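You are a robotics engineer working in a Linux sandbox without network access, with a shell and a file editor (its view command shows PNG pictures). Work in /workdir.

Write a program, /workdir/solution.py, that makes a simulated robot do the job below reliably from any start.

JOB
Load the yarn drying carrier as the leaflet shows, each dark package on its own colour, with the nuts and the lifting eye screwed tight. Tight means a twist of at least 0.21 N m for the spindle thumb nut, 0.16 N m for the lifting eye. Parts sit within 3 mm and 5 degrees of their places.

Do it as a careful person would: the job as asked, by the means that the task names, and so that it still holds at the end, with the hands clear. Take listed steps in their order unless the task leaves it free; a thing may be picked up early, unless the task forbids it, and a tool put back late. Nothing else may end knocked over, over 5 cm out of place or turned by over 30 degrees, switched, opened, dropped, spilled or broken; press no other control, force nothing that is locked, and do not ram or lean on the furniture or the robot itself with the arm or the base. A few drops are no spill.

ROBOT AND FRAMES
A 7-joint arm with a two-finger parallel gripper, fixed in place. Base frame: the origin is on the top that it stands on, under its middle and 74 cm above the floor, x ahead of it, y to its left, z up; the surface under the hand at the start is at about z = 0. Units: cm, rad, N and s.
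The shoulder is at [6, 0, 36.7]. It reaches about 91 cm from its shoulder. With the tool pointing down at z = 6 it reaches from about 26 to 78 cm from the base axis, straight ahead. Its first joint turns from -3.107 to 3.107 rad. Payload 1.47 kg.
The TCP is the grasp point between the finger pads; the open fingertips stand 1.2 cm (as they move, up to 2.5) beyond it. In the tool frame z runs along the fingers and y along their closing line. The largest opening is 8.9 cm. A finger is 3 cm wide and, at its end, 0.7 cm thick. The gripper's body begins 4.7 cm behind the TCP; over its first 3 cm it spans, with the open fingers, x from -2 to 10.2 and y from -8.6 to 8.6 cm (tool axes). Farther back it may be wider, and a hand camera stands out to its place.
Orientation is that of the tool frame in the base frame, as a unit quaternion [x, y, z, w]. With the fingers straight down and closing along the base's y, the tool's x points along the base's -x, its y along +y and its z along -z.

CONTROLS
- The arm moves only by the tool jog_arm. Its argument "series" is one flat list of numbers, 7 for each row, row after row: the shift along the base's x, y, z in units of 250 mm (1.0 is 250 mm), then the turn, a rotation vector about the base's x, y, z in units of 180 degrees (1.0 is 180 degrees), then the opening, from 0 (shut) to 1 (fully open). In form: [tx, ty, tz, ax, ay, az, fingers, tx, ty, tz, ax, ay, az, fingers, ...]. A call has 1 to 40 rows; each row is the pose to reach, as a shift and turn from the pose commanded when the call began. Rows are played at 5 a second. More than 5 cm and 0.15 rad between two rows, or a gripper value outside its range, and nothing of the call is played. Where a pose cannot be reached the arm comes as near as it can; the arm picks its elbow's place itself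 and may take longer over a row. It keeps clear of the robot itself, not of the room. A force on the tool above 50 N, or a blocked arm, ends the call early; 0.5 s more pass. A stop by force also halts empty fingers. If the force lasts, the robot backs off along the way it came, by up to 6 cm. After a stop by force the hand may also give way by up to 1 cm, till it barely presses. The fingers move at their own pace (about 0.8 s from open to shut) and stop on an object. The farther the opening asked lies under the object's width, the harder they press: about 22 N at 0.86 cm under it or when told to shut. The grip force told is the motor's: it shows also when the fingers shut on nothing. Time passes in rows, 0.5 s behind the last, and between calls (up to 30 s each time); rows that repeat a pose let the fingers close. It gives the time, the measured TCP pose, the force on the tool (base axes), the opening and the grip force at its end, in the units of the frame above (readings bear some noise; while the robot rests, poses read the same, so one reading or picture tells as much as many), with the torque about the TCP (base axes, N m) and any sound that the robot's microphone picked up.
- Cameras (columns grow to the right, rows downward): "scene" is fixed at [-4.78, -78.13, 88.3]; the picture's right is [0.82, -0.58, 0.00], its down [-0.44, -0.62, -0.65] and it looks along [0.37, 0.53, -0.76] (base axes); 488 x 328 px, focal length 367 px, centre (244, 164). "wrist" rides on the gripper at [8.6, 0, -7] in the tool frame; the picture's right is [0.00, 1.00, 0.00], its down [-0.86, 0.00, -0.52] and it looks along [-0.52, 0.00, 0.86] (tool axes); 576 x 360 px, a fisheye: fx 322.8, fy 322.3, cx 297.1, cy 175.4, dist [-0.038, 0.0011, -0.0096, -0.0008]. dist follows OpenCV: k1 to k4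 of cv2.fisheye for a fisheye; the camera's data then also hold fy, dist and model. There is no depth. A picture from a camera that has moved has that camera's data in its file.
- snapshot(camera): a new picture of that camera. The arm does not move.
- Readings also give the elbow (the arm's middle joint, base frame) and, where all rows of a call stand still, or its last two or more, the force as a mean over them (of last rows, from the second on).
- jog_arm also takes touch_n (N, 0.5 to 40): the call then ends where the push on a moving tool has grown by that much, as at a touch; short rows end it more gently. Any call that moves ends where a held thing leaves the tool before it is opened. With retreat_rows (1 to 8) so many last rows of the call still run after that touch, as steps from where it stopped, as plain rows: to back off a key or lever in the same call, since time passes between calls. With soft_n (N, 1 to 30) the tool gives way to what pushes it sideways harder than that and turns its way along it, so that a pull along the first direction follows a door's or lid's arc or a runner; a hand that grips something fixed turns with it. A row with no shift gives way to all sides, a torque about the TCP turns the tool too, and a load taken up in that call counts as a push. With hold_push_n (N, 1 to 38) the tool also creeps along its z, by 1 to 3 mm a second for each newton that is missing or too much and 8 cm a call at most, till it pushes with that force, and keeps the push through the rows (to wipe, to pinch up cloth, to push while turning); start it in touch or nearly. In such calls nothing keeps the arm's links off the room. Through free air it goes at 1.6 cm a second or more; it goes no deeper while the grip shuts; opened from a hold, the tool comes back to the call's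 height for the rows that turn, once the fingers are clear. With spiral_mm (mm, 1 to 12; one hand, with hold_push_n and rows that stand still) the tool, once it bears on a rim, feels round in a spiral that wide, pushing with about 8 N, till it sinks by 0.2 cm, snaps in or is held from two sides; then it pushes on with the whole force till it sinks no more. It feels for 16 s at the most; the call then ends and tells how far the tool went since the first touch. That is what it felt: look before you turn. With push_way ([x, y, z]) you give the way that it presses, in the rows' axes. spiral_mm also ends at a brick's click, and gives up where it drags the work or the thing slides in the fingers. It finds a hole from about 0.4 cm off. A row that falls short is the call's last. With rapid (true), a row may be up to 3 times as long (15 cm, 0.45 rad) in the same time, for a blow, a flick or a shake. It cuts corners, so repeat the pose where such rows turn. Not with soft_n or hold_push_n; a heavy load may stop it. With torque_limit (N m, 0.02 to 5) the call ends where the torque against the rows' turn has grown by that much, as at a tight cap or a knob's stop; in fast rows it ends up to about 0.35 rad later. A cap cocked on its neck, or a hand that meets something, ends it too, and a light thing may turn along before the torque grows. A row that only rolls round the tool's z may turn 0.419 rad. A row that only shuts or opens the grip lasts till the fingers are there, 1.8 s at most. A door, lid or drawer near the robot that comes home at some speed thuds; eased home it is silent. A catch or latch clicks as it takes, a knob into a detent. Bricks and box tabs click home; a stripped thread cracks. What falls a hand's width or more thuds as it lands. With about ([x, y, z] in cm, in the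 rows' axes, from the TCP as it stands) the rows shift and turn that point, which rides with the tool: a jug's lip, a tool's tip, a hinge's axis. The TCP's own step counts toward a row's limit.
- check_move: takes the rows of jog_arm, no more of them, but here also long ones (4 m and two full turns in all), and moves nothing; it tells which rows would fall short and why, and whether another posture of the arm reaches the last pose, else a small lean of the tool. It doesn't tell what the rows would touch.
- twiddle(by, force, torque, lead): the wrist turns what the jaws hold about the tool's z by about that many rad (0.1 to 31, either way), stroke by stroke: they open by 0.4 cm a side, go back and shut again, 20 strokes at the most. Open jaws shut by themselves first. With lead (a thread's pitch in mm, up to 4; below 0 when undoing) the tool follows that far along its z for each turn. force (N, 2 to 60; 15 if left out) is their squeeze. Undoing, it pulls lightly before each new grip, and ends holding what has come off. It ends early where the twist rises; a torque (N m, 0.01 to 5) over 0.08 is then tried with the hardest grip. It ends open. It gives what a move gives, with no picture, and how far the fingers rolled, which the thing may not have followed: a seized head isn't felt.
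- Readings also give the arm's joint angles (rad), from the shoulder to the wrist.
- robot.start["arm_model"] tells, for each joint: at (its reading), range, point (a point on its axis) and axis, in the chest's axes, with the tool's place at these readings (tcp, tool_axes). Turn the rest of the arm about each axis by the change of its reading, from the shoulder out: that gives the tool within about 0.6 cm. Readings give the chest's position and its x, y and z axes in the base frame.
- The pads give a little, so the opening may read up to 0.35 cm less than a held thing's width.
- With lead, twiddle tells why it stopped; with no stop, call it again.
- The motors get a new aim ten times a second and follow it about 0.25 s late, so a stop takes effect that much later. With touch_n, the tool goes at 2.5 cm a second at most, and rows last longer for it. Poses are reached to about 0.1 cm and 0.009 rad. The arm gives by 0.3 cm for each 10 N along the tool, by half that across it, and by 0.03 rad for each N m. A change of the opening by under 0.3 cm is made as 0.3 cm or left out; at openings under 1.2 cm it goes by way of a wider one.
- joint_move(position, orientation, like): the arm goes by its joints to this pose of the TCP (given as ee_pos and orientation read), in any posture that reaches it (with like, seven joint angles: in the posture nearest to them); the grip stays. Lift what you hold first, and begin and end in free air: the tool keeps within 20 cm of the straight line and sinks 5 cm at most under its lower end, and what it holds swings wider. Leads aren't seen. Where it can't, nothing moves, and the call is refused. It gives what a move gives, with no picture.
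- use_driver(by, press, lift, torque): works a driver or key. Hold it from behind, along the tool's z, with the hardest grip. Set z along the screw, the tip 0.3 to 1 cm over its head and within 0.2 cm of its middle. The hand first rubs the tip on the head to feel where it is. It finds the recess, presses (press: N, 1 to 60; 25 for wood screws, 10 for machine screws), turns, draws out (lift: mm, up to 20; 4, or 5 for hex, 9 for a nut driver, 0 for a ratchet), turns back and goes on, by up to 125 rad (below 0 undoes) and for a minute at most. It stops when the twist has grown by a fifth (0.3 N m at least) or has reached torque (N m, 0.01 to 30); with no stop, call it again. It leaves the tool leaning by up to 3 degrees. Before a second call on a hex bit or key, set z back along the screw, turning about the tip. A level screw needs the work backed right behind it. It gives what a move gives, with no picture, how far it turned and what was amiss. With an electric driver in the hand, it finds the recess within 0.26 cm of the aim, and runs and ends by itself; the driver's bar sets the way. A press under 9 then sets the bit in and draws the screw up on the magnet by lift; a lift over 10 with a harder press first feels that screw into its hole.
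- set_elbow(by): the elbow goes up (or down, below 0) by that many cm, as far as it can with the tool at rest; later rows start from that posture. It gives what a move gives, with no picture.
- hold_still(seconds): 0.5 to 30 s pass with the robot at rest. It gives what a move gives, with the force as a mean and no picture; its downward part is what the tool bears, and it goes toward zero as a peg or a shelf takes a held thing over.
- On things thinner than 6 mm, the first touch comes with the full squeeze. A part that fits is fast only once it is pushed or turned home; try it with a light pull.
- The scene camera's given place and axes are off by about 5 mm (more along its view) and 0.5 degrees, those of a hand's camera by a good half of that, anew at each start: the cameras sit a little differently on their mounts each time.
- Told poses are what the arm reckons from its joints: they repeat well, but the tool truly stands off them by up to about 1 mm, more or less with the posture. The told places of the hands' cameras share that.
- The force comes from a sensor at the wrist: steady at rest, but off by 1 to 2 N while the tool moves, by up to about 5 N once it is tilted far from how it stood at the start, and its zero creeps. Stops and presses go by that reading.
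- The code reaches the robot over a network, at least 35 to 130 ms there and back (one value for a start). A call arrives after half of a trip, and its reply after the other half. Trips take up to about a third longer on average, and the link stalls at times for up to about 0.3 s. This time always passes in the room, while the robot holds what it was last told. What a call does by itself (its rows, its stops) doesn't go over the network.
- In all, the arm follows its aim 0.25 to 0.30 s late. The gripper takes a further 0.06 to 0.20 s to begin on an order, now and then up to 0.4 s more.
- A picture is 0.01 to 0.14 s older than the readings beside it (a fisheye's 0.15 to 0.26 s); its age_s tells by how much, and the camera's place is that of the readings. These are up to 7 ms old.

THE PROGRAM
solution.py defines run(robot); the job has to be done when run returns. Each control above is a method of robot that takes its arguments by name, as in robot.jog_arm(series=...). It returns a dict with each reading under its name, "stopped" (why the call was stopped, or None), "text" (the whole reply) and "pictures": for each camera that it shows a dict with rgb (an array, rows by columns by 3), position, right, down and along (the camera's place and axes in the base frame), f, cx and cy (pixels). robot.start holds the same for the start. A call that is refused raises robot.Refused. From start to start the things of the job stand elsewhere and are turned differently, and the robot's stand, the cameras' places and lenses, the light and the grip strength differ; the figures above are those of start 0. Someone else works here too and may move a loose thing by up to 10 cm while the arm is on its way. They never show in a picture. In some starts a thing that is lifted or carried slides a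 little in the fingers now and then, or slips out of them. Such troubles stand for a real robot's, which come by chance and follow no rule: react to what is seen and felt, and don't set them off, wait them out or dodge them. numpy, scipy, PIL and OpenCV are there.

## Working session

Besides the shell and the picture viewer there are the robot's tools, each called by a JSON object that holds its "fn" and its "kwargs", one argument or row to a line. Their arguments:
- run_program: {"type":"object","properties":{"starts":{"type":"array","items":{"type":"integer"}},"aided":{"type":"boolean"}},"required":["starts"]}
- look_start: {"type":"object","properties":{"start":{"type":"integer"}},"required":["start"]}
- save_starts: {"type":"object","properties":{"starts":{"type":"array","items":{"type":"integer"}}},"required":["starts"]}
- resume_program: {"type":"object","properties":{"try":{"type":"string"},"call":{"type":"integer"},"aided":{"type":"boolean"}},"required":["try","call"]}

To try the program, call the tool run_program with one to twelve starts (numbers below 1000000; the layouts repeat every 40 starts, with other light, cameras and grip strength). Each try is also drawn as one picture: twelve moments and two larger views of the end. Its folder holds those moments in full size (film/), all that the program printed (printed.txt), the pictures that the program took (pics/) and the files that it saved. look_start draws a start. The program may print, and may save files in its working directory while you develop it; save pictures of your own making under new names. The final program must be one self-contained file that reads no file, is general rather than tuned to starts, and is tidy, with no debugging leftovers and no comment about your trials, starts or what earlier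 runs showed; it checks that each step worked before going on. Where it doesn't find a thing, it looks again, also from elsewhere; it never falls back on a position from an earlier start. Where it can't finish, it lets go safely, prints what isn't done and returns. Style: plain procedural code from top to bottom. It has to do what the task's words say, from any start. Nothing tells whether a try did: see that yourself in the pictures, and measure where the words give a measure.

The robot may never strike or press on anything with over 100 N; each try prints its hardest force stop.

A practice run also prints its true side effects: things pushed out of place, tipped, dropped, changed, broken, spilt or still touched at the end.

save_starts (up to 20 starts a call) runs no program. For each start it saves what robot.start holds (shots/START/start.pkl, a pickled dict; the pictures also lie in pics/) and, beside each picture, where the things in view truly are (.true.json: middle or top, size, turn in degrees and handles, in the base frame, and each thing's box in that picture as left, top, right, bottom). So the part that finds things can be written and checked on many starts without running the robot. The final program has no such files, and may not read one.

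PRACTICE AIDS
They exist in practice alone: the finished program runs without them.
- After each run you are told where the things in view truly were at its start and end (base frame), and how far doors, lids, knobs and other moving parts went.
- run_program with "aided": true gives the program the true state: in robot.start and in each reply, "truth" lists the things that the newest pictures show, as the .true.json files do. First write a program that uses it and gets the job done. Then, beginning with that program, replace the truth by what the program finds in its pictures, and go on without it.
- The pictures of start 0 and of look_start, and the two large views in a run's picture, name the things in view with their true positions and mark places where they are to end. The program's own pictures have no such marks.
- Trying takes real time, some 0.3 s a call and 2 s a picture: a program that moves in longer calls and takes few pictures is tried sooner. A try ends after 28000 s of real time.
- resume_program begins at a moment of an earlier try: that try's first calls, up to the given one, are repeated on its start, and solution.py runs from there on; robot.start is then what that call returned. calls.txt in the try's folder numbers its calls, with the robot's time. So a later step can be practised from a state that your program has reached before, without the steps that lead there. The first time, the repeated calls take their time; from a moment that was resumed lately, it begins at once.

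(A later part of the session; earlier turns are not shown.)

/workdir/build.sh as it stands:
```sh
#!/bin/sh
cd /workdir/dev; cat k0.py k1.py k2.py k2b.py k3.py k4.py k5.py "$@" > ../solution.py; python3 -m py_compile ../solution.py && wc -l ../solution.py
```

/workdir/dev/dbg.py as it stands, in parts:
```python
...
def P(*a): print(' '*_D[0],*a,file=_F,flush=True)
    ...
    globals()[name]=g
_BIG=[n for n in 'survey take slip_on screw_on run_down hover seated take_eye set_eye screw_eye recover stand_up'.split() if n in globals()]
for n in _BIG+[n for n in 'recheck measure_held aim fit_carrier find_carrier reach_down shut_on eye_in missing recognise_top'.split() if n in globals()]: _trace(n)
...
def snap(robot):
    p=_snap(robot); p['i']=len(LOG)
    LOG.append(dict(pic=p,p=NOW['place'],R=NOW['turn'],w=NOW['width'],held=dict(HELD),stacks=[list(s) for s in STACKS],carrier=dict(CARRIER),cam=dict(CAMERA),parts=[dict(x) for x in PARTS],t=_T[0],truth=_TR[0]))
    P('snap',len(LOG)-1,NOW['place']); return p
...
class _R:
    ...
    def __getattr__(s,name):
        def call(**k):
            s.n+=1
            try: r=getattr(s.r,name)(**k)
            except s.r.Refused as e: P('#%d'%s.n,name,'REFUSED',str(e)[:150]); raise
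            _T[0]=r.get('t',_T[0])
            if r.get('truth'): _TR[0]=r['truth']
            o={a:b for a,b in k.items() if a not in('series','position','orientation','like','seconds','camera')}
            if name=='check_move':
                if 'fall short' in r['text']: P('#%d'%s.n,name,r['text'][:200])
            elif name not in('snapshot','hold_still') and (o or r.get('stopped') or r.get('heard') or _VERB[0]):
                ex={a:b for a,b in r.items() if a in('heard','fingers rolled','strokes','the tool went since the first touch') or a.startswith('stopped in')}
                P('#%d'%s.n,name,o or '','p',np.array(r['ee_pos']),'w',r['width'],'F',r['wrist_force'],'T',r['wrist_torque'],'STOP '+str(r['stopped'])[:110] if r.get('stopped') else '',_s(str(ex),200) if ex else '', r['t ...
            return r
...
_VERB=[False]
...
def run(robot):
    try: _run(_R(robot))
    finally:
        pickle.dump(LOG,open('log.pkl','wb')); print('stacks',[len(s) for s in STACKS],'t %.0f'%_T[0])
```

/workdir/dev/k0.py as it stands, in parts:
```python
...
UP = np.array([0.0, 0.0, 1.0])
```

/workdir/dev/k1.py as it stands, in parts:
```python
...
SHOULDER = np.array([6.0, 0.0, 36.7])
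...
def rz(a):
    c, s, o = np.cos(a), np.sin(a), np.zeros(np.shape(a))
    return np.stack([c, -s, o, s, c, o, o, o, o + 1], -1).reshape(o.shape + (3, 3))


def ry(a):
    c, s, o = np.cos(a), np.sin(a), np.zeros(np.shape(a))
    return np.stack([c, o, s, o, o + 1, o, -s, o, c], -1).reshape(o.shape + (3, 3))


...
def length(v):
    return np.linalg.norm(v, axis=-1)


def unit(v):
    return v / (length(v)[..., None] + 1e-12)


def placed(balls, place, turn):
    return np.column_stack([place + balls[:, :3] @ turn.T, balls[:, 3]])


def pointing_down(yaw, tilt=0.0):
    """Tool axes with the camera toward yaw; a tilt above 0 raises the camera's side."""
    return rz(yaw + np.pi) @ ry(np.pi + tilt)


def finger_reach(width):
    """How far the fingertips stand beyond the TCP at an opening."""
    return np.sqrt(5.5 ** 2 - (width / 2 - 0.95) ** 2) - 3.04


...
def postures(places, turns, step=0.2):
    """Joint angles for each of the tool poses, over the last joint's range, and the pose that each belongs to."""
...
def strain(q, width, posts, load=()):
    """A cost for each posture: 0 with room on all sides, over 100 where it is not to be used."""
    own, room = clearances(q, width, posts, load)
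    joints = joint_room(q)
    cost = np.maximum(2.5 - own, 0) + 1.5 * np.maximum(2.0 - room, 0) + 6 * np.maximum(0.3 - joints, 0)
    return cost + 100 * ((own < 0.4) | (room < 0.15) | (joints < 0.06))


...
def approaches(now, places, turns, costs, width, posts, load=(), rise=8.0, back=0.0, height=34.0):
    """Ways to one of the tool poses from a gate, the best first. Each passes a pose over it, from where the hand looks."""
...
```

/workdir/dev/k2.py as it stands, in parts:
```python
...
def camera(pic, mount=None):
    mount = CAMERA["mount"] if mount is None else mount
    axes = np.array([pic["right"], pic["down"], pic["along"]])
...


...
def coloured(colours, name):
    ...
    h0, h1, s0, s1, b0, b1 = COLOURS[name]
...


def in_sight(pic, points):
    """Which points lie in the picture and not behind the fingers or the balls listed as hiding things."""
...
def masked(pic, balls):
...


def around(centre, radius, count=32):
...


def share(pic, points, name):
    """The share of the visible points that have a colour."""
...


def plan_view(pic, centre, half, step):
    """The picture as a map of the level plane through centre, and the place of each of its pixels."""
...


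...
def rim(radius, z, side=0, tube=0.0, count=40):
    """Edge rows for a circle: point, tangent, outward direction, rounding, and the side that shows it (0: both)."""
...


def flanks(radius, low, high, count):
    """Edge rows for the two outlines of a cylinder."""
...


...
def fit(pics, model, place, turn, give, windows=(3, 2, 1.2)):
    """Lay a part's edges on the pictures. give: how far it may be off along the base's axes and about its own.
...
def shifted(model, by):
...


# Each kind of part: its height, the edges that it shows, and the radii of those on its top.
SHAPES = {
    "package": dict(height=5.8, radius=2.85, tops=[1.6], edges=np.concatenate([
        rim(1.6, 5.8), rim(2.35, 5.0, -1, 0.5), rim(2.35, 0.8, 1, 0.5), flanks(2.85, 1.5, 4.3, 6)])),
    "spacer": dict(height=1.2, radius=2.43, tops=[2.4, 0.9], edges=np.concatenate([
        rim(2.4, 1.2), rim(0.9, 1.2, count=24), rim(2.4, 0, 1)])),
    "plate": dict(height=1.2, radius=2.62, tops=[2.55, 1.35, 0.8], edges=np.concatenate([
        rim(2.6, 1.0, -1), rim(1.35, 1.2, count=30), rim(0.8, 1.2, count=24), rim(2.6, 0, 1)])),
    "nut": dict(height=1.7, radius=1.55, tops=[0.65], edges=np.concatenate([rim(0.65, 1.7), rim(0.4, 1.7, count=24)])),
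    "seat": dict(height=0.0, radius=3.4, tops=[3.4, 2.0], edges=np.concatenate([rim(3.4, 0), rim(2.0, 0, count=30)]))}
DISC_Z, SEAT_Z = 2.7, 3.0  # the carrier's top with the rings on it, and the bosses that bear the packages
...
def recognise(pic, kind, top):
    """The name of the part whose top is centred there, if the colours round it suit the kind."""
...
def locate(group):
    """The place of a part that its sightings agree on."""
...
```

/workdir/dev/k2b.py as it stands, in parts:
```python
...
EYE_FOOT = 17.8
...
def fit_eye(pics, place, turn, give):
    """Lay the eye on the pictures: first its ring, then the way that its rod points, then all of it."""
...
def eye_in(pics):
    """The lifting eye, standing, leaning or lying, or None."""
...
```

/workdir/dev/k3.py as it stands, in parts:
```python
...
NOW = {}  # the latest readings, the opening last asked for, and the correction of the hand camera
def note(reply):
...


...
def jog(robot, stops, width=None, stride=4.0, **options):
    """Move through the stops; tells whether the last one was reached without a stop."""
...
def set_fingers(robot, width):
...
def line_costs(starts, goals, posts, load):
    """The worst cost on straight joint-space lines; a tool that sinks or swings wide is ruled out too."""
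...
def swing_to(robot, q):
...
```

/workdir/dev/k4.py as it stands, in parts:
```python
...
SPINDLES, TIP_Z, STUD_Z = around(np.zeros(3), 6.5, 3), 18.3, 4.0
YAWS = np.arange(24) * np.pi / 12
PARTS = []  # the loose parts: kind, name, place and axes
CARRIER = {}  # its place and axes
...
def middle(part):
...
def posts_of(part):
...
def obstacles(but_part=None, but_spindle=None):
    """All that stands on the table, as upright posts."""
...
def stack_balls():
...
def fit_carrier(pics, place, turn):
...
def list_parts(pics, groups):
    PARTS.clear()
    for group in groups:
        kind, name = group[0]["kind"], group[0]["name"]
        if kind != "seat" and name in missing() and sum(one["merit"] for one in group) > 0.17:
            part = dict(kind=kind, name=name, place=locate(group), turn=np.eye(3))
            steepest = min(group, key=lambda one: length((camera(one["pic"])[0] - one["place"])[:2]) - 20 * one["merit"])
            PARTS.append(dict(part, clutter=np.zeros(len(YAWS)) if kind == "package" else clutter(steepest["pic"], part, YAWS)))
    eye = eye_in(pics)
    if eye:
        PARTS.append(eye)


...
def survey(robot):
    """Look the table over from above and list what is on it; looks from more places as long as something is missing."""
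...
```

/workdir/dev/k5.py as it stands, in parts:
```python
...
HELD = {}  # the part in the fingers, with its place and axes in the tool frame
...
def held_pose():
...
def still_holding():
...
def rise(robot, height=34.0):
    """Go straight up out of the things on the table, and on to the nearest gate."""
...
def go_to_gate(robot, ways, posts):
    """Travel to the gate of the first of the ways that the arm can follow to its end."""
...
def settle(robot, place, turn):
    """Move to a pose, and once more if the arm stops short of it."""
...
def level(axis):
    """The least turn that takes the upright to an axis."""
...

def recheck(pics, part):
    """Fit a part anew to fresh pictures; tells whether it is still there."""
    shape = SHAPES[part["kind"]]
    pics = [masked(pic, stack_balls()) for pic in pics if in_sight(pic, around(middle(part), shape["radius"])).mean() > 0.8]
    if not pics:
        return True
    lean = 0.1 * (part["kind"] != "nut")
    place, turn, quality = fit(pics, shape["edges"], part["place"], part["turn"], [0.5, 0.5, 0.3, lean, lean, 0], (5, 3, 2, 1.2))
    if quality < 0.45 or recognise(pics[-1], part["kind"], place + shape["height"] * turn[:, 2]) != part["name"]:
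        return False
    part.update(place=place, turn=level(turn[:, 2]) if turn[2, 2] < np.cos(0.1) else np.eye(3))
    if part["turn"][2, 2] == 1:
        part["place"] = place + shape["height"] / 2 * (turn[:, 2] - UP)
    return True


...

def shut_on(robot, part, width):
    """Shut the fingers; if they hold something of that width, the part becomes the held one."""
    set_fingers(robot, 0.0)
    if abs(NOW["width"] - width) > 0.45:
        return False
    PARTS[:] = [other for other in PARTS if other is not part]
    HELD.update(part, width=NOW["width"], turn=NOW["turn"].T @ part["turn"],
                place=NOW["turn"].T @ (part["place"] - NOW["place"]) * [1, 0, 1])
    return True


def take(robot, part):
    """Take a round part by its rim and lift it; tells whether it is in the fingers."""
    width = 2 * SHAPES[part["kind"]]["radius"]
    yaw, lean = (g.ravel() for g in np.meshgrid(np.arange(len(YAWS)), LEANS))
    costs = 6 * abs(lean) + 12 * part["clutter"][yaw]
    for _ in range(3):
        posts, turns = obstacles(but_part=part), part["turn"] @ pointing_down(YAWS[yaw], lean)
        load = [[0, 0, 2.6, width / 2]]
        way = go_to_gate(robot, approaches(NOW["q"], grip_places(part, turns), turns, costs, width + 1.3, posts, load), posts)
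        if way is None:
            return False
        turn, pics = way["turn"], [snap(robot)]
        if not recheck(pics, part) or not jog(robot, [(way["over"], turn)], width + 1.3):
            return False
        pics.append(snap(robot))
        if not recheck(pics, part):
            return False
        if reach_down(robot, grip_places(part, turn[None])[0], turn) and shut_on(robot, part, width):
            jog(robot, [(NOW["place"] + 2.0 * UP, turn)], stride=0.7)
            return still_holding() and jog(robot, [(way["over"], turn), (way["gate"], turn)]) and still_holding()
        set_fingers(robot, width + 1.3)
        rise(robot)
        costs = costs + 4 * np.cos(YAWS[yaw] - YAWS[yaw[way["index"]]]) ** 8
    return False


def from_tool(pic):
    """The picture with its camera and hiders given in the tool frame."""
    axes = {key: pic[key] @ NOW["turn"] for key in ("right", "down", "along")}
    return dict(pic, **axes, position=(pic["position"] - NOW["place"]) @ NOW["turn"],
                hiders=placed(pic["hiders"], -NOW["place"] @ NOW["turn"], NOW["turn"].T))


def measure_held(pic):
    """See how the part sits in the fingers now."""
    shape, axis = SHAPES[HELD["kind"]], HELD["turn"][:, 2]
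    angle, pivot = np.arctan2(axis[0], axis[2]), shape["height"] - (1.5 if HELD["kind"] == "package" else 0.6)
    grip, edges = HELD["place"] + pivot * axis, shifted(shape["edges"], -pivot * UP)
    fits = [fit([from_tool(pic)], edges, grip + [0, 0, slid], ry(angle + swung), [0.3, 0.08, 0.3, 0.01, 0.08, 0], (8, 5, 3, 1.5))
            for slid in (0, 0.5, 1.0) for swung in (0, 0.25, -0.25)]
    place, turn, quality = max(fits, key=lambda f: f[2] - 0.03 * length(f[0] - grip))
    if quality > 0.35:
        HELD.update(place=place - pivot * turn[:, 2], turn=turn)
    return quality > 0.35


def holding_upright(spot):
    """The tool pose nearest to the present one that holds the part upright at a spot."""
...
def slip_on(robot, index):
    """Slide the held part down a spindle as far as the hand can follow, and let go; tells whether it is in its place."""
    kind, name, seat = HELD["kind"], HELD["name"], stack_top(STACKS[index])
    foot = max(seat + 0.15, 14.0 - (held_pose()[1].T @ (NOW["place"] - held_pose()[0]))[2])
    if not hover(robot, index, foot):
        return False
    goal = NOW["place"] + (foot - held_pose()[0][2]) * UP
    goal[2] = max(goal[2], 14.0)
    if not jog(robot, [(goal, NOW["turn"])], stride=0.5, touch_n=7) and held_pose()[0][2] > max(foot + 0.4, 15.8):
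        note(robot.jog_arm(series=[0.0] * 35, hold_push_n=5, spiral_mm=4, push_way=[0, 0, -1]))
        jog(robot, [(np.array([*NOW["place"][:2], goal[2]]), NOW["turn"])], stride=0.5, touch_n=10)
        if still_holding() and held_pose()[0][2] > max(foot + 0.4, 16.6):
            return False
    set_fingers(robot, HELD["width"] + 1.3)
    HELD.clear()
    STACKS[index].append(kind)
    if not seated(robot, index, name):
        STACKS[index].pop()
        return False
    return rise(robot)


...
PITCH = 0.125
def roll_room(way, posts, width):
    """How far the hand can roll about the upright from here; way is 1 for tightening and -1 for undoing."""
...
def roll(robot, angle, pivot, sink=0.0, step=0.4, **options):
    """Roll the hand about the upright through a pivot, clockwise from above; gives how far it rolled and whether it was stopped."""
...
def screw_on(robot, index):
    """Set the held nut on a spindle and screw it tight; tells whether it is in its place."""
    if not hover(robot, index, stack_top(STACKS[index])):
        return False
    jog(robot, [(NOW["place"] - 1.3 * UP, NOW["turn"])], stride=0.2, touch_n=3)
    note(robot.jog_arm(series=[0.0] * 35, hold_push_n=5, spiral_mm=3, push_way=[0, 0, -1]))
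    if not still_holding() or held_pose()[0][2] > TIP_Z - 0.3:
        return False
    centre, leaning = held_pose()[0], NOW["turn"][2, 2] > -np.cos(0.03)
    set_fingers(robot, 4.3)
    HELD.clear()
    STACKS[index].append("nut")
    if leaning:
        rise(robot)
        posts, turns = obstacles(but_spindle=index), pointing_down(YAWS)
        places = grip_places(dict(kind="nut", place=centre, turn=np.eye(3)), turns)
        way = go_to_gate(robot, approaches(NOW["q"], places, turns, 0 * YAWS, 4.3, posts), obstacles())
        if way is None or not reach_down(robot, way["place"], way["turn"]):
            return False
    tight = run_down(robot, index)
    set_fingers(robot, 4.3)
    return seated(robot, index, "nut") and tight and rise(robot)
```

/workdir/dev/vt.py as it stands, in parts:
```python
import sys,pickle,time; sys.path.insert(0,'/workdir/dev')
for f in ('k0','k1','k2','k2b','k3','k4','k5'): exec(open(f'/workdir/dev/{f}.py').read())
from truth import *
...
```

```bash
cd /workdir; python3 - <<'E'
s=open('dev/k2.py').read()
a=s.index('SHAPES = {'); b=s.index('    "nut": dict(')
s=s[:a]+'''SHAPES = {
    "package": dict(height=5.8, radius=2.85, tops=[1.6], edges=np.concatenate([
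        rim(1.62, 5.8, -1), rim(1.6, 5.46, 1), rim(0.82, 5.64, count=24), rim(2.35, 4.93, -1, 0.5), rim(2.3, 1.15, 1, 0.5),
        flanks(2.85, 1.5, 4.5, 8)])),
    "spacer": dict(height=1.2, radius=2.43, tops=[2.4, 0.9], edges=np.concatenate([
        rim(2.4, 1.2, -1), rim(0.87, 1.05, count=30), rim(2.4, 0.05, 1)])),
    "plate": dict(height=1.2, radius=2.62, tops=[2.55, 1.35, 0.8], edges=np.concatenate([
        rim(2.3, 0.57, -1, 0.3), rim(1.36, 1.2, count=30), rim(0.85, 1.16, count=30), rim(2.3, 0.3, 1, 0.3)])),
'''+s[b:]
open('dev/k2.py','w').write(s)

s=open('dev/k5.py').read()
a=s.index('def recheck('); b=s.index('def shut_on(')
s=s[:a]+'''def recheck(pic, part):
    """Fit a part anew to a fresh picture; tells whether it is still there."""
    shape, pic = SHAPES[part["kind"]], masked(pic, stack_balls())
    if in_sight(pic, around(middle(part), shape["radius"])).mean() < 0.8:
        return True
    edges, lean = shifted(shape["edges"], -shape["height"] / 2 * UP), 0.15 * (part["kind"] != "nut")
    fits = [fit([pic], edges, middle(part), part["turn"], [0.5, 0.5, 0.03, give, give, 0], (6, 3, 2, 1.2)) for give in (0, lean)]
    centre, turn, quality = fits[int(fits[1][2] > fits[0][2] + 0.12)]
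    if quality < 0.42 or recognise(pic, part["kind"], centre + shape["height"] / 2 * turn[:, 2]) != part["name"]:
        return False
    part.update(place=centre - shape["height"] / 2 * turn[:, 2], turn=level(turn[:, 2]))
    return True


def feel_to(robot, goal, force, stride=0.4):
    """Move the TCP to a place by touch; a stop with nothing pushing on the tool is passed over."""
    turn, before = NOW["turn"], NOW["force"]
    for extra in (0, 1.5, 3):
        if jog(robot, [(goal, turn)], stride=stride, touch_n=force + extra):
            return True
        if (before - NOW["force"]) @ unit(goal - NOW["place"]) > 0.6 * force or (HELD and not still_holding()):
            break
    return False


def reach_down(robot, goal, turn):
    """Come down on a grip, the last bit by touch; tells whether nothing was in the way."""
    if not jog(robot, [(goal + 5.0 * UP, turn), (goal + 3.0 * UP, turn)], stride=2.5):
        return False
    return feel_to(robot, goal, 5) or (NOW["place"][2] < goal[2] + 0.35 and jog(robot, [(NOW["place"] + 0.2 * UP, turn)]))


'''+s[b:]
s=s.replace('''        turn, pics = way["turn"], [snap(robot)]
        if not recheck(pics, part) or not jog(robot, [(way["over"], turn)], width + 1.3):
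            return False
        pics.append(snap(robot))
        if not recheck(pics, part):
            return False
''','''        turn = way["turn"]
        if not (recheck(snap(robot), part) and jog(robot, [(way["over"], turn)], width + 1.3) and recheck(snap(robot), part)):
            return False
''')
s=s.replace('''    """The picture with its camera and hiders given in the tool frame."""''','''    """The picture with its camera given in the tool frame. The fingers hide nothing that lies between them."""''')
s=s.replace('''    return dict(pic, **axes, position=(pic["position"] - NOW["place"]) @ NOW["turn"],
                hiders=placed(pic["hiders"], -NOW["place"] @ NOW["turn"], NOW["turn"].T))''','''    return dict(pic, **axes, position=(pic["position"] - NOW["place"]) @ NOW["turn"], hiders=np.zeros((0, 4)))''')
a=s.index('    fits = [fit([from_tool(pic)]'); b=s.index('    if quality > 0.35:')
s=s[:a]+'''    fits = [fit([from_tool(pic)], edges, grip + [0, 0, slid], ry(angle + swung), [0.3, 0.2, 0.3, 0, give, 0], (8, 5, 3, 1.5))
            for slid, swung, give in [(0, 0, 0)] + [(slid, swung, 0.1) for slid in (0, 0.5, 1) for swung in (0, 0.25, -0.25)]]
    moved = max(fits[1:], key=lambda f: f[2])
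    place, turn, quality = moved if moved[2] > fits[0][2] + 0.08 else fits[0]
'''+s[b:]
s=s.replace('''    if not jog(robot, [(goal, NOW["turn"])], stride=0.5, touch_n=7) and''','''    if not feel_to(robot, goal, 7, 0.5) and''')
s=s.replace('''        jog(robot, [(np.array([*NOW["place"][:2], goal[2]]), NOW["turn"])], stride=0.5, touch_n=10)''','''        feel_to(robot, np.array([*NOW["place"][:2], goal[2]]), 10, 0.5)''')
s=s.replace('''    jog(robot, [(NOW["place"] - 1.3 * UP, NOW["turn"])], stride=0.2, touch_n=3)''','''    feel_to(robot, NOW["place"] - 1.3 * UP, 3, 0.2)''')
open('dev/k5.py','w').write(s)

s=open('dev/k4.py').read()
s=s.replace('''            part = dict(kind=kind, name=name, place=locate(group), turn=np.eye(3))
''','''            part = dict(kind=kind, name=name, place=locate(group), turn=np.eye(3))
            floor = 0.5 * (share(group[0]["pic"], around(part["place"], SHAPES[kind]["radius"] + 1.2), "tray") > 0.4)
            if abs(part["place"][2] - floor) < 0.35:
                part["place"][2] = floor
''')
open('dev/k4.py','w').write(s)
s=open('dev/dbg.py').read()
s=s.replace("P('#%d'%s.n,name,'REFUSED',str(e)[:150]); raise","P('REFUSED',name,NOW['q'],np.array(k.get('like',0)),str(e)[:60]); raise")
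s=s.replace("            s.n+=1\n","").replace("            _T[0]=r.get","            s.n+=name!='check_move'\n            _T[0]=r.get")
s=s.replace("'t %.0f'%_T[0])\n","'t %.0f cpu %.0f'%(_T[0],time.process_time()))\n") if s.endswith("'t %.0f'%_T[0])\n") else s
open('dev/dbg.py','w').write(s)
E
rm -f runs/014*/cal.pkl
cat > dev/k6.py <<'E'


# ---------------------------------------------------------------- the lifting eye

def measure_eye(pic):
    """See how the eye sits in the fingers now."""
    place, turn, quality = fit_eye([from_tool(pic)], HELD["place"], HELD["turn"], np.array([0.3, 0.2, 0.3, 0.04, 0.04, 0.1]))
    P('   eye fit', HELD['place'], HELD['turn'][:,2], '->', place, turn[:,2], turn[:,1], quality)
    return True


def free_spots(pic):
    """Places on a tray where nothing lies or stands."""
    eye, axes = camera(pic)
    view, grid = plan_view(pic, eye + axes[2] * (eye[2] - 0.5) / -axes[2, 2], 26, 0.2)
    smooth = cv2.GaussianBlur(np.sqrt(view + 0.05), (0, 0), 0.8)
    edges = length(np.concatenate([cv2.Sobel(smooth, -1, *d) for d in ((1, 0), (0, 1))], 2)) > 0.1
    plain = coloured(view, "tray") & ~edges & in_sight(pic, grid)
    room = cv2.distanceTransform(np.pad(plain, 1).astype(np.uint8), cv2.DIST_L2, 5)[1:-1, 1:-1] * 0.2
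    peak = (room > 2.0) & (room >= cv2.dilate(room, np.ones((21, 21))))
    return grid[peak][np.argsort(-room[peak])[:6]]


def stand_eye(robot, eye, spots):
    """Take the lying eye by its rod and stand it on one of the spots."""
    down = np.array([0, 0.3, 0.45, 0.6, 0.75])
    shift, sign, slant = (g.ravel() for g in np.meshgrid([-8.0, -6.5, -9.5], [1, -1], down))
    frame = rz(np.arctan2(eye["turn"][1, 2], eye["turn"][0, 2])) @ ry(np.arccos(eye["turn"][2, 2]))
    turns = frame @ pointing_down((sign + 1) * np.pi / 2, sign * (np.pi / 2 - slant))
    bite = (0.65 - 0.5 * np.sin(slant)) / np.cos(slant)
    local = np.stack([-sign * np.sign(slant), 0 * bite, finger_reach(1.2) - bite], -1)
    places = eye["place"] + shift[:, None] * frame[:, 2] - np.einsum("nij,nj->ni", turns, local)
    costs = 3 * abs(slant - 0.5) + 0.3 * abs(shift + 8) + 0.5 * (sign < 0)
    posts = obstacles(but_part=eye)
    way = go_to_gate(robot, approaches(NOW["q"], places, turns, costs, 3.0, posts, rise=10), posts)
    P('grip', shift[way['index']], sign[way['index']], slant[way['index']])
    turn = way["turn"]
    jog(robot, [(way["over"], turn)], 3.0)
    snap(robot)
    if not reach_down(robot, way["place"], turn):
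        return False
    snap(robot)
    set_fingers(robot, 0.0)
    PARTS[:] = [p for p in PARTS if p is not eye]
    HELD.update(eye, width=NOW["width"], turn=NOW["turn"].T @ eye["turn"], place=NOW["turn"].T @ (eye["place"] - NOW["place"]) * [1, 0, 1])
    axis = unit(HELD["turn"][:, 2] * [1, 0, 1])
    HELD["turn"] = Rotation.align_vectors([axis], [HELD["turn"][:, 2]])[0].as_matrix() @ HELD["turn"]
    jog(robot, [(NOW["place"] + 3.0 * UP, turn)], stride=0.7)
    measure_eye(snap(robot))
    jog(robot, [(way["over"], turn), (way["gate"], turn)])
    turns = np.tile(rz(YAWS) @ HELD["turn"].T, (len(spots), 1, 1))
    places = np.repeat(spots + EYE_FOOT * UP, len(YAWS), 0) - turns @ HELD["place"]
    way = go_to_gate(robot, approaches(NOW["q"], places, turns, np.repeat(np.arange(len(spots)) * 0.2, len(YAWS)), 5.5, posts, rise=5), posts)
    jog(robot, [(way["over"], way["turn"])], stride=3)
    measure_eye(snap(robot))
    jog(robot, [(way["place"] + UP, way["turn"])], stride=2)
    feel_to(robot, way["place"] - UP, 3, 0.15)
    snap(robot)
    eye = dict(kind="eye", name="eye", place=held_pose()[0], turn=held_pose()[1])
    set_fingers(robot, 5.5)
    HELD.clear()
    PARTS.append(eye)
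    snap(robot)
    away = NOW["place"] - 9 * NOW["turn"][:, 2]
    jog(robot, [(away, way["turn"])], stride=2)
    snap(robot)
    jog(robot, [(np.array([*away[:2], 34]), way["turn"])])
    return True


def take_eye(robot, eye):
    """Take the standing eye by the faces of its ring and lift it."""
    posts = obstacles(but_part=eye)
    turns = pointing_down(np.arctan2(eye["turn"][1, 0], eye["turn"][0, 0]) + np.array([0, np.pi]))
    way = go_to_gate(robot, approaches(NOW["q"], np.tile(eye["place"] + 0.7 * UP, (2, 1)), turns, np.zeros(2), 3.5, posts, rise=7, height=44), obstacles())
    pics = [snap(robot)]
    jog(robot, [(way["over"], way["turn"])], 3.5)
    pics.append(snap(robot))
    place, turn, quality = fit_eye(pics, eye["place"], eye["turn"], np.array([0.5, 0.5, 0.3, 0.02, 0.02, 0.2]))
    P('eye', eye['place'], '->', place, turn[:, 2], turn[:, 0], quality)
    eye.update(place=place, turn=turn)
    along = turn[:, 0] * np.sign(turn[:, 0] @ way["turn"][:, 0])
    turn = pointing_down(np.arctan2(along[1], along[0]))
    if not reach_down(robot, place + 0.7 * UP, turn):
        return False
    snap(robot)
    set_fingers(robot, 0.0)
    PARTS[:] = [p for p in PARTS if p is not eye]
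    HELD.update(eye, width=NOW["width"], turn=ry(np.pi), place=NOW["turn"].T @ (eye["place"] - NOW["place"]) * [1, 0, 1])
    jog(robot, [(NOW["place"] + 3.5 * UP, turn)], stride=0.7)
    measure_eye(snap(robot))
    return jog(robot, [(way["over"], turn), (way["gate"], turn)])


def set_eye(robot):
    posts = obstacles()
    turns = rz(YAWS) @ HELD["turn"].T
    gap = np.cos(3 * (np.arctan2(turns[:, 1, 0], turns[:, 0, 0]) - np.arctan2(CARRIER["turn"][1, 0], CARRIER["turn"][0, 0])))
    places = CARRIER["place"] + (STUD_Z + EYE_FOOT) * UP - turns @ HELD["place"]
    way = go_to_gate(robot, approaches(NOW["q"], places, turns, 3 * (gap + 1), 5.6, posts, rise=17, height=44), posts)
    jog(robot, [(way["over"], way["turn"])])
    measure_eye(snap(robot))
    jog(robot, [(way["place"] + 2.5 * UP, way["turn"])], stride=2)
    pic = snap(robot)
    measure_eye(pic)
    place, turn, quality = fit_carrier([masked(pic, stack_balls())], CARRIER["place"], CARRIER["turn"])
    CARRIER.update(place=place, turn=turn)
    settle(robot, *holding_upright(place + (STUD_Z + EYE_FOOT + 1.0) * UP))
    feel_to(robot, NOW["place"] - 2.5 * UP, 3, 0.2)
    snap(robot)
    note(robot.jog_arm(series=[0.0] * 35, hold_push_n=5, spiral_mm=3, push_way=[0, 0, -1]))
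    P('foot', held_pose()[0] - EYE_FOOT * held_pose()[1][:, 2])
    snap(robot)
E
cat > dev/e3.py <<'E'


def run(robot):
    note(robot.start); NOW["opening"] = 8.9
    rise(robot, 40)
    survey(robot)
    eye = [p for p in PARTS if p['kind'] == 'eye'][0]
    if abs(CARRIER['place'][1] - 13.3) < .5 and eye['place'][2] < 10:
        take(robot, [p for p in PARTS if p['kind'] == 'spacer'][0])
        rng = np.random.default_rng(1); R = []
        for k in range(45):
            t = pointing_down(YAWS); spot = SHOULDER * [1, 1, 0] + rz(rng.uniform(-1, 1)) @ [rng.uniform(25, 45), 0, 34]
            q, _ = postures(np.tile(spot, (24, 1)), t); q = q[strain(q, 5, obstacles()) < 2]
            q = q[np.argsort(abs(q[:, 2]) + rng.uniform(0, 2.5, len(q)))[:40]]
            q = q[line_costs(np.tile(NOW['q'], (len(q), 1)), q, obstacles(), ()) < 100]
            if not len(q): continue
            g = q[rng.integers(len(q))]; a = NOW['q'].copy(); ok = swing_to(robot, g); ok2 = None
            if not ok: ok2 = [swing_to(robot, a + s * (g - a)) for s in (1/3, 2/3, 1)]
            R.append((a, g, ok, ok2, NOW['q']))
        pickle.dump(R, open('moves.pkl', 'wb')); return
    _VERB[0] = True
    pics = [snap(robot) for side in (1, -1) if view(robot, eye['place'] - 5 * eye['turn'][:, 2], side, obstacles())]
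    PARTS[:] = [p for p in PARTS if p is not eye]; eye = eye_in(pics); PARTS.append(eye)
    if eye['turn'][2, 2] < 0.9:
        spots = np.concatenate([free_spots(p) for p in pics]); P(spots)
        stand_eye(robot, eye, spots)
        eye = PARTS.pop()
        pics = [snap(robot) for side in (1, -1) if view(robot, eye['place'], side, np.concatenate([obstacles(), posts_of(eye)]))]
        eye = eye_in(pics); PARTS.append(eye)
        if eye['turn'][2, 2] < 0.9: return
    take_eye(robot, eye)
    set_eye(robot)
    for k in range(14):
        r = roll(robot, min(np.pi, roll_room(1, obstacles(), 5.6)), NOW['place'], PITCH / 2, step=0.25, torque_limit=0.25); P(r)
        set_fingers(robot, 5.6)
        if k in (0, 5) or r[1]: snap(robot)
        if r[1] and k > 3: break
        roll(robot, -np.pi, NOW['place'])
        set_fingers(robot, 0)
    jog(robot, [(NOW['place'] + 7 * UP, NOW['turn'])]); snap(robot)
E
sed -i 's/k5.py "/k5.py k6.py "/' build.sh; sed -i "s/'k4','k5')/'k4','k5','k6')/" dev/vt.py; sed -i 's/take_eye set_eye/take_eye stand_eye set_eye/' dev/dbg.py; ./build.sh e3.py dbg.py
```

```text
1320 ../solution.py
```

{"fn": "run_program", "kwargs": {
  "starts": [2,8,4,10],
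  "aided": true
}}

```text
start 2: the program ran to its end; ended at 245 s after 94 calls; force stops 0; side effects: yc spacer0 is still touched; picture: runs/016_start2/film.png
truly, at the start (base frame, cm): drying carrier middle [26.6, 13.3, 9.2], turned -85.0 degrees; red yarn package middle [38.7, 38.0, 3.4], turned 59.0 degrees; pink yarn package middle [20.5, 50.3, 3.4], turned -89.0 degrees; package spacer middle [39.5, -4.8, 1.1], turned -90.0 degrees; top plate middle [30.0, -4.8, 1.1], turned -90.0 degrees; green yarn package middle [26.3, 35.5, 3.4], turned -79.0 degrees; yellow yarn package middle [27.5, 52.8, 3.5], turned -1.0 degrees; package spacer middle [39.5, -13.0, 1.1], turned -90.0 degrees; top plate middle [30.0, -13.0, 1.1], turned -90.0 degrees; blue yarn package middle [29.1, 44.4, 3.4], turned 75.0 degrees; white yarn package middle [39.5, 50.6, 3.4], turned -89.0 degrees; package spacer middle [36.9, -33.9, 0.6], turned 16.0 degrees; top plate middle [27.3, -33.7, 0.6], turned -168.0 degrees; spindle thumb nut middle [20.5, -4.8, 1.4], turned -90.0 degrees; spindle thumb nut middle [22.5, -12.1, 1.4], turned 134.0 degrees; spindle thumb nut middle [20.5, -21.2, 1.4], turned -90.0 degrees
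truly, at the end (base frame, cm): drying carrier middle [26.6, 13.3, 9.2], turned -85.0 degrees; red yarn package middle [38.7, 38.0, 3.4], turned 59.0 degrees; pink yarn package middle [20.5, 50.3, 3.4], turned -89.0 degrees; package spacer middle [47.8, -15.9, 32.2], turned 150.0 degrees; top plate middle [30.0, -4.8, 1.1], turned -90.0 degrees; green yarn package middle [26.3, 35.5, 3.4], turned -79.0 degrees; yellow yarn package middle [27.5, 52.8, 3.5], turned -1.0 degrees; package spacer middle [39.5, -13.0, 1.1], turned -90.0 degrees; top plate middle [30.0, -13.0, 1.1], turned -90.0 degrees; blue yarn package middle [29.1, 44.4, 3.4], turned 75.0 degrees; white yarn package middle [39.5, 50.6, 3.4], turned -89.0 degrees; package spacer middle [36.9, -33.9, 0.6], turned 16.0 degrees; top plate middle [27.3, -33.7, 0.6], turned -168.0 degrees; spindle thumb nut middle [20.5, -4.8, 1.4], turned -90.0 degrees; spindle thumb nut middle [22.5, -12.1, 1.4], turned 134.0 degrees; spindle thumb nut middle [20.5, -21.2, 1.4], turned -90.0 degrees
stacks [0, 0, 0] t 245 cpu 32

start 8: the program crashed; ended at 91 s after 49 calls; force stops 0; side effects: none; picture: runs/016_start8/film.png
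truly, at the start (base frame, cm): drying carrier middle [27.3, 23.7, 9.2], turned -97.0 degrees; red yarn package middle [40.1, 45.8, 3.4], turned -87.0 degrees; pink yarn package middle [20.5, 61.0, 3.4], turned -87.0 degrees; package spacer middle [39.5, 5.2, 1.1], turned -90.0 degrees; top plate middle [30.0, 5.2, 1.1], turned -90.0 degrees; green yarn package middle [19.0, 49.2, 3.5], turned -16.0 degrees; yellow yarn package middle [27.1, 53.2, 3.4], turned 11.0 degrees; package spacer middle [39.5, -3.0, 1.1], turned -90.0 degrees; top plate middle [30.0, -3.0, 1.1], turned -90.0 degrees; blue yarn package middle [30.0, 61.4, 3.4], turned -87.0 degrees; white yarn package middle [39.4, 61.8, 3.4], turned -87.0 degrees; package spacer middle [37.7, -21.6, 0.6], turned 164.0 degrees; top plate middle [27.4, -20.7, 0.6], turned -48.0 degrees; spindle thumb nut middle [22.4, 5.6, 1.4], turned 22.0 degrees; spindle thumb nut middle [22.5, -0.5, 1.4], turned 176.0 degrees; spindle thumb nut middle [20.5, -11.2, 1.4], turned -90.0 degrees
truly, at the end (base frame, cm): drying carrier middle [27.3, 23.7, 9.2], turned -97.0 degrees; red yarn package middle [40.1, 45.8, 3.4], turned -87.0 degrees; pink yarn package middle [20.5, 61.0, 3.4], turned -87.0 degrees; package spacer middle [39.5, 5.2, 1.1], turned -90.0 degrees; top plate middle [30.0, 5.2, 1.1], turned -90.0 degrees; green yarn package middle [19.0, 49.2, 3.5], turned -16.0 degrees; yellow yarn package middle [27.1, 53.2, 3.4], turned 11.0 degrees; package spacer middle [39.5, -3.0, 1.1], turned -90.0 degrees; top plate middle [30.0, -3.0, 1.1], turned -90.0 degrees; blue yarn package middle [30.0, 61.4, 3.4], turned -87.0 degrees; white yarn package middle [39.4, 61.8, 3.4], turned -87.0 degrees; package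 spacer middle [37.7, -21.6, 0.6], turned 164.0 degrees; top plate middle [27.4, -20.7, 0.6], turned -48.0 degrees; spindle thumb nut middle [22.4, 5.6, 1.4], turned 22.0 degrees; spindle thumb nut middle [22.5, -0.5, 1.4], turned 176.0 degrees; spindle thumb nut middle [20.5, -11.2, 1.4], turned -90.0 degrees
stacks [0, 0, 0] t 91 cpu 25
Traceback (most recent call last):
  File "solution.py", line 1318, in run
    try: _run(_R(robot))
         ~~~~^^^^^^^^^^^
  File "solution.py", line 1237, in run
    stand_eye(robot, eye, spots)
    ~~~~~~~~~^^^^^^^^^^^^^^^^^^^
  File "solution.py", line 1271, in g
    try: r=f(*a,**k)
           ~^^^^^^^^
  File "solution.py", line 1134, in stand_eye
    P('grip', shift[way['index']], sign[way['index']], slant[way['index']])
                    ~~~^^^^^^^^^
TypeError: 'NoneType' object is not subscriptable

start 4: the program ran to its end; ended at 217 s after 122 calls; force stops 0; side effects: none; picture: runs/016_start4/film.png
truly, at the start (base frame, cm): drying carrier middle [24.3, 22.6, 9.2], turned -88.0 degrees; red yarn package middle [37.4, 42.5, 3.4], turned -95.0 degrees; pink yarn package middle [23.4, 51.8, 3.4], turned 113.0 degrees; package spacer middle [36.5, 6.7, 1.1], turned -97.0 degrees; top plate middle [29.1, -25.2, 0.6], turned 112.0 degrees; green yarn package middle [18.4, 44.2, 3.4], turned -95.0 degrees; yellow yarn package middle [27.9, 43.4, 3.4], turned -95.0 degrees; package spacer middle [39.0, -20.9, 0.6], turned -130.0 degrees; top plate middle [30.0, -3.0, 1.1], turned -90.0 degrees; blue yarn package middle [24.3, 61.5, 3.4], turned -143.0 degrees; white yarn package middle [41.1, 61.0, 3.6], turned -152.0 degrees; package spacer middle [39.5, -11.2, 1.1], turned -90.0 degrees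; top plate middle [30.0, -11.2, 1.1], turned -90.0 degrees; spindle thumb nut middle [23.1, 7.9, 1.4], turned -138.0 degrees; spindle thumb nut middle [20.8, -6.8, 1.4], turned 3.0 degrees; spindle thumb nut middle [22.6, -1.1, 1.4], turned -66.0 degrees
truly, at the end (base frame, cm): drying carrier middle [24.3, 22.6, 9.2], turned -88.0 degrees; red yarn package middle [37.4, 42.5, 3.4], turned -95.0 degrees; pink yarn package middle [23.4, 51.8, 3.4], turned 113.0 degrees; package spacer middle [36.5, 6.7, 1.1], turned -97.0 degrees; top plate middle [29.1, -25.2, 0.6], turned 112.0 degrees; green yarn package middle [18.4, 44.2, 3.4], turned -95.0 degrees; yellow yarn package middle [27.9, 43.4, 3.4], turned -95.0 degrees; package spacer middle [39.0, -20.9, 0.6], turned -130.0 degrees; top plate middle [30.0, -3.0, 1.1], turned -90.0 degrees; blue yarn package middle [24.3, 61.5, 3.4], turned -143.0 degrees; white yarn package middle [41.1, 61.0, 3.6], turned -152.0 degrees; package spacer middle [39.5, -11.2, 1.1], turned -90.0 degrees; top plate middle [30.0, -11.2, 1.1], turned -90.0 degrees; spindle thumb nut middle [23.1, 7.9, 1.4], turned -138.0 degrees; spindle thumb nut middle [20.8, -6.8, 1.4], turned 3.0 degrees; spindle thumb nut middle [22.6, -1.1, 1.4], turned -66.0 degrees
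stacks [0, 0, 0] t 217 cpu 24

start 10: the program crashed; ended at 90 s after 49 calls; force stops 0; side effects: none; picture: runs/016_start10/film.png
truly, at the start (base frame, cm): drying carrier middle [25.1, 13.3, 9.2], turned -88.0 degrees; red yarn package middle [39.0, 36.2, 3.4], turned -4.0 degrees; pink yarn package middle [21.5, 50.1, 3.4], turned -95.0 degrees; package spacer middle [39.5, -4.8, 1.1], turned -90.0 degrees; top plate middle [30.0, -4.8, 1.1], turned -90.0 degrees; green yarn package middle [20.2, 34.2, 3.4], turned -95.0 degrees; yellow yarn package middle [27.2, 41.6, 3.4], turned -127.0 degrees; package spacer middle [39.5, -13.0, 1.1], turned -90.0 degrees; top plate middle [26.2, -31.4, 0.6], turned 79.0 degrees; blue yarn package middle [31.0, 49.3, 3.4], turned -95.0 degrees; white yarn package middle [40.4, 48.5, 3.4], turned -95.0 degrees; package spacer middle [39.5, -21.2, 1.1], turned -90.0 degrees; top plate middle [37.3, -33.0, 0.6], turned -19.0 degrees; spindle thumb nut middle [23.4, -3.8, 1.4], turned -142.0 degrees; spindle thumb nut middle [21.7, -10.9, 1.4], turned 102.0 degrees; spindle thumb nut middle [20.5, -21.2, 1.4], turned -90.0 degrees
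truly, at the end (base frame, cm): drying carrier middle [25.1, 13.3, 9.2], turned -88.0 degrees; red yarn package middle [39.0, 36.2, 3.4], turned -4.0 degrees; pink yarn package middle [21.5, 50.1, 3.4], turned -95.0 degrees; package spacer middle [39.5, -4.8, 1.1], turned -90.0 degrees; top plate middle [30.0, -4.8, 1.1], turned -90.0 degrees; green yarn package middle [20.2, 34.2, 3.4], turned -95.0 degrees; yellow yarn package middle [27.2, 41.6, 3.4], turned -127.0 degrees; package spacer middle [39.5, -13.0, 1.1], turned -90.0 degrees; top plate middle [26.2, -31.4, 0.6], turned 79.0 degrees; blue yarn package middle [31.0, 49.3, 3.4], turned -95.0 degrees; white yarn package middle [40.4, 48.5, 3.4], turned -95.0 degrees; package spacer middle [39.5, -21.2, 1.1], turned -90.0 degrees; top plate middle [37.3, -33.0, 0.6], turned -19.0 degrees; spindle thumb nut middle [23.4, -3.8, 1.4], turned -142.0 degrees; spindle thumb nut middle [21.7, -10.9, 1.4], turned 102.0 degrees; spindle thumb nut middle [20.5, -21.2, 1.4], turned -90.0 degrees
stacks [0, 0, 0] t 90 cpu 26
Traceback (most recent call last):
  File "solution.py", line 1318, in run
    try: _run(_R(robot))
         ~~~~^^^^^^^^^^^
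  File "solution.py", line 1235, in run
    if eye['turn'][2, 2] < 0.9:
       ~~~^^^^^^^^
TypeError: 'NoneType' object is not subscriptable
```

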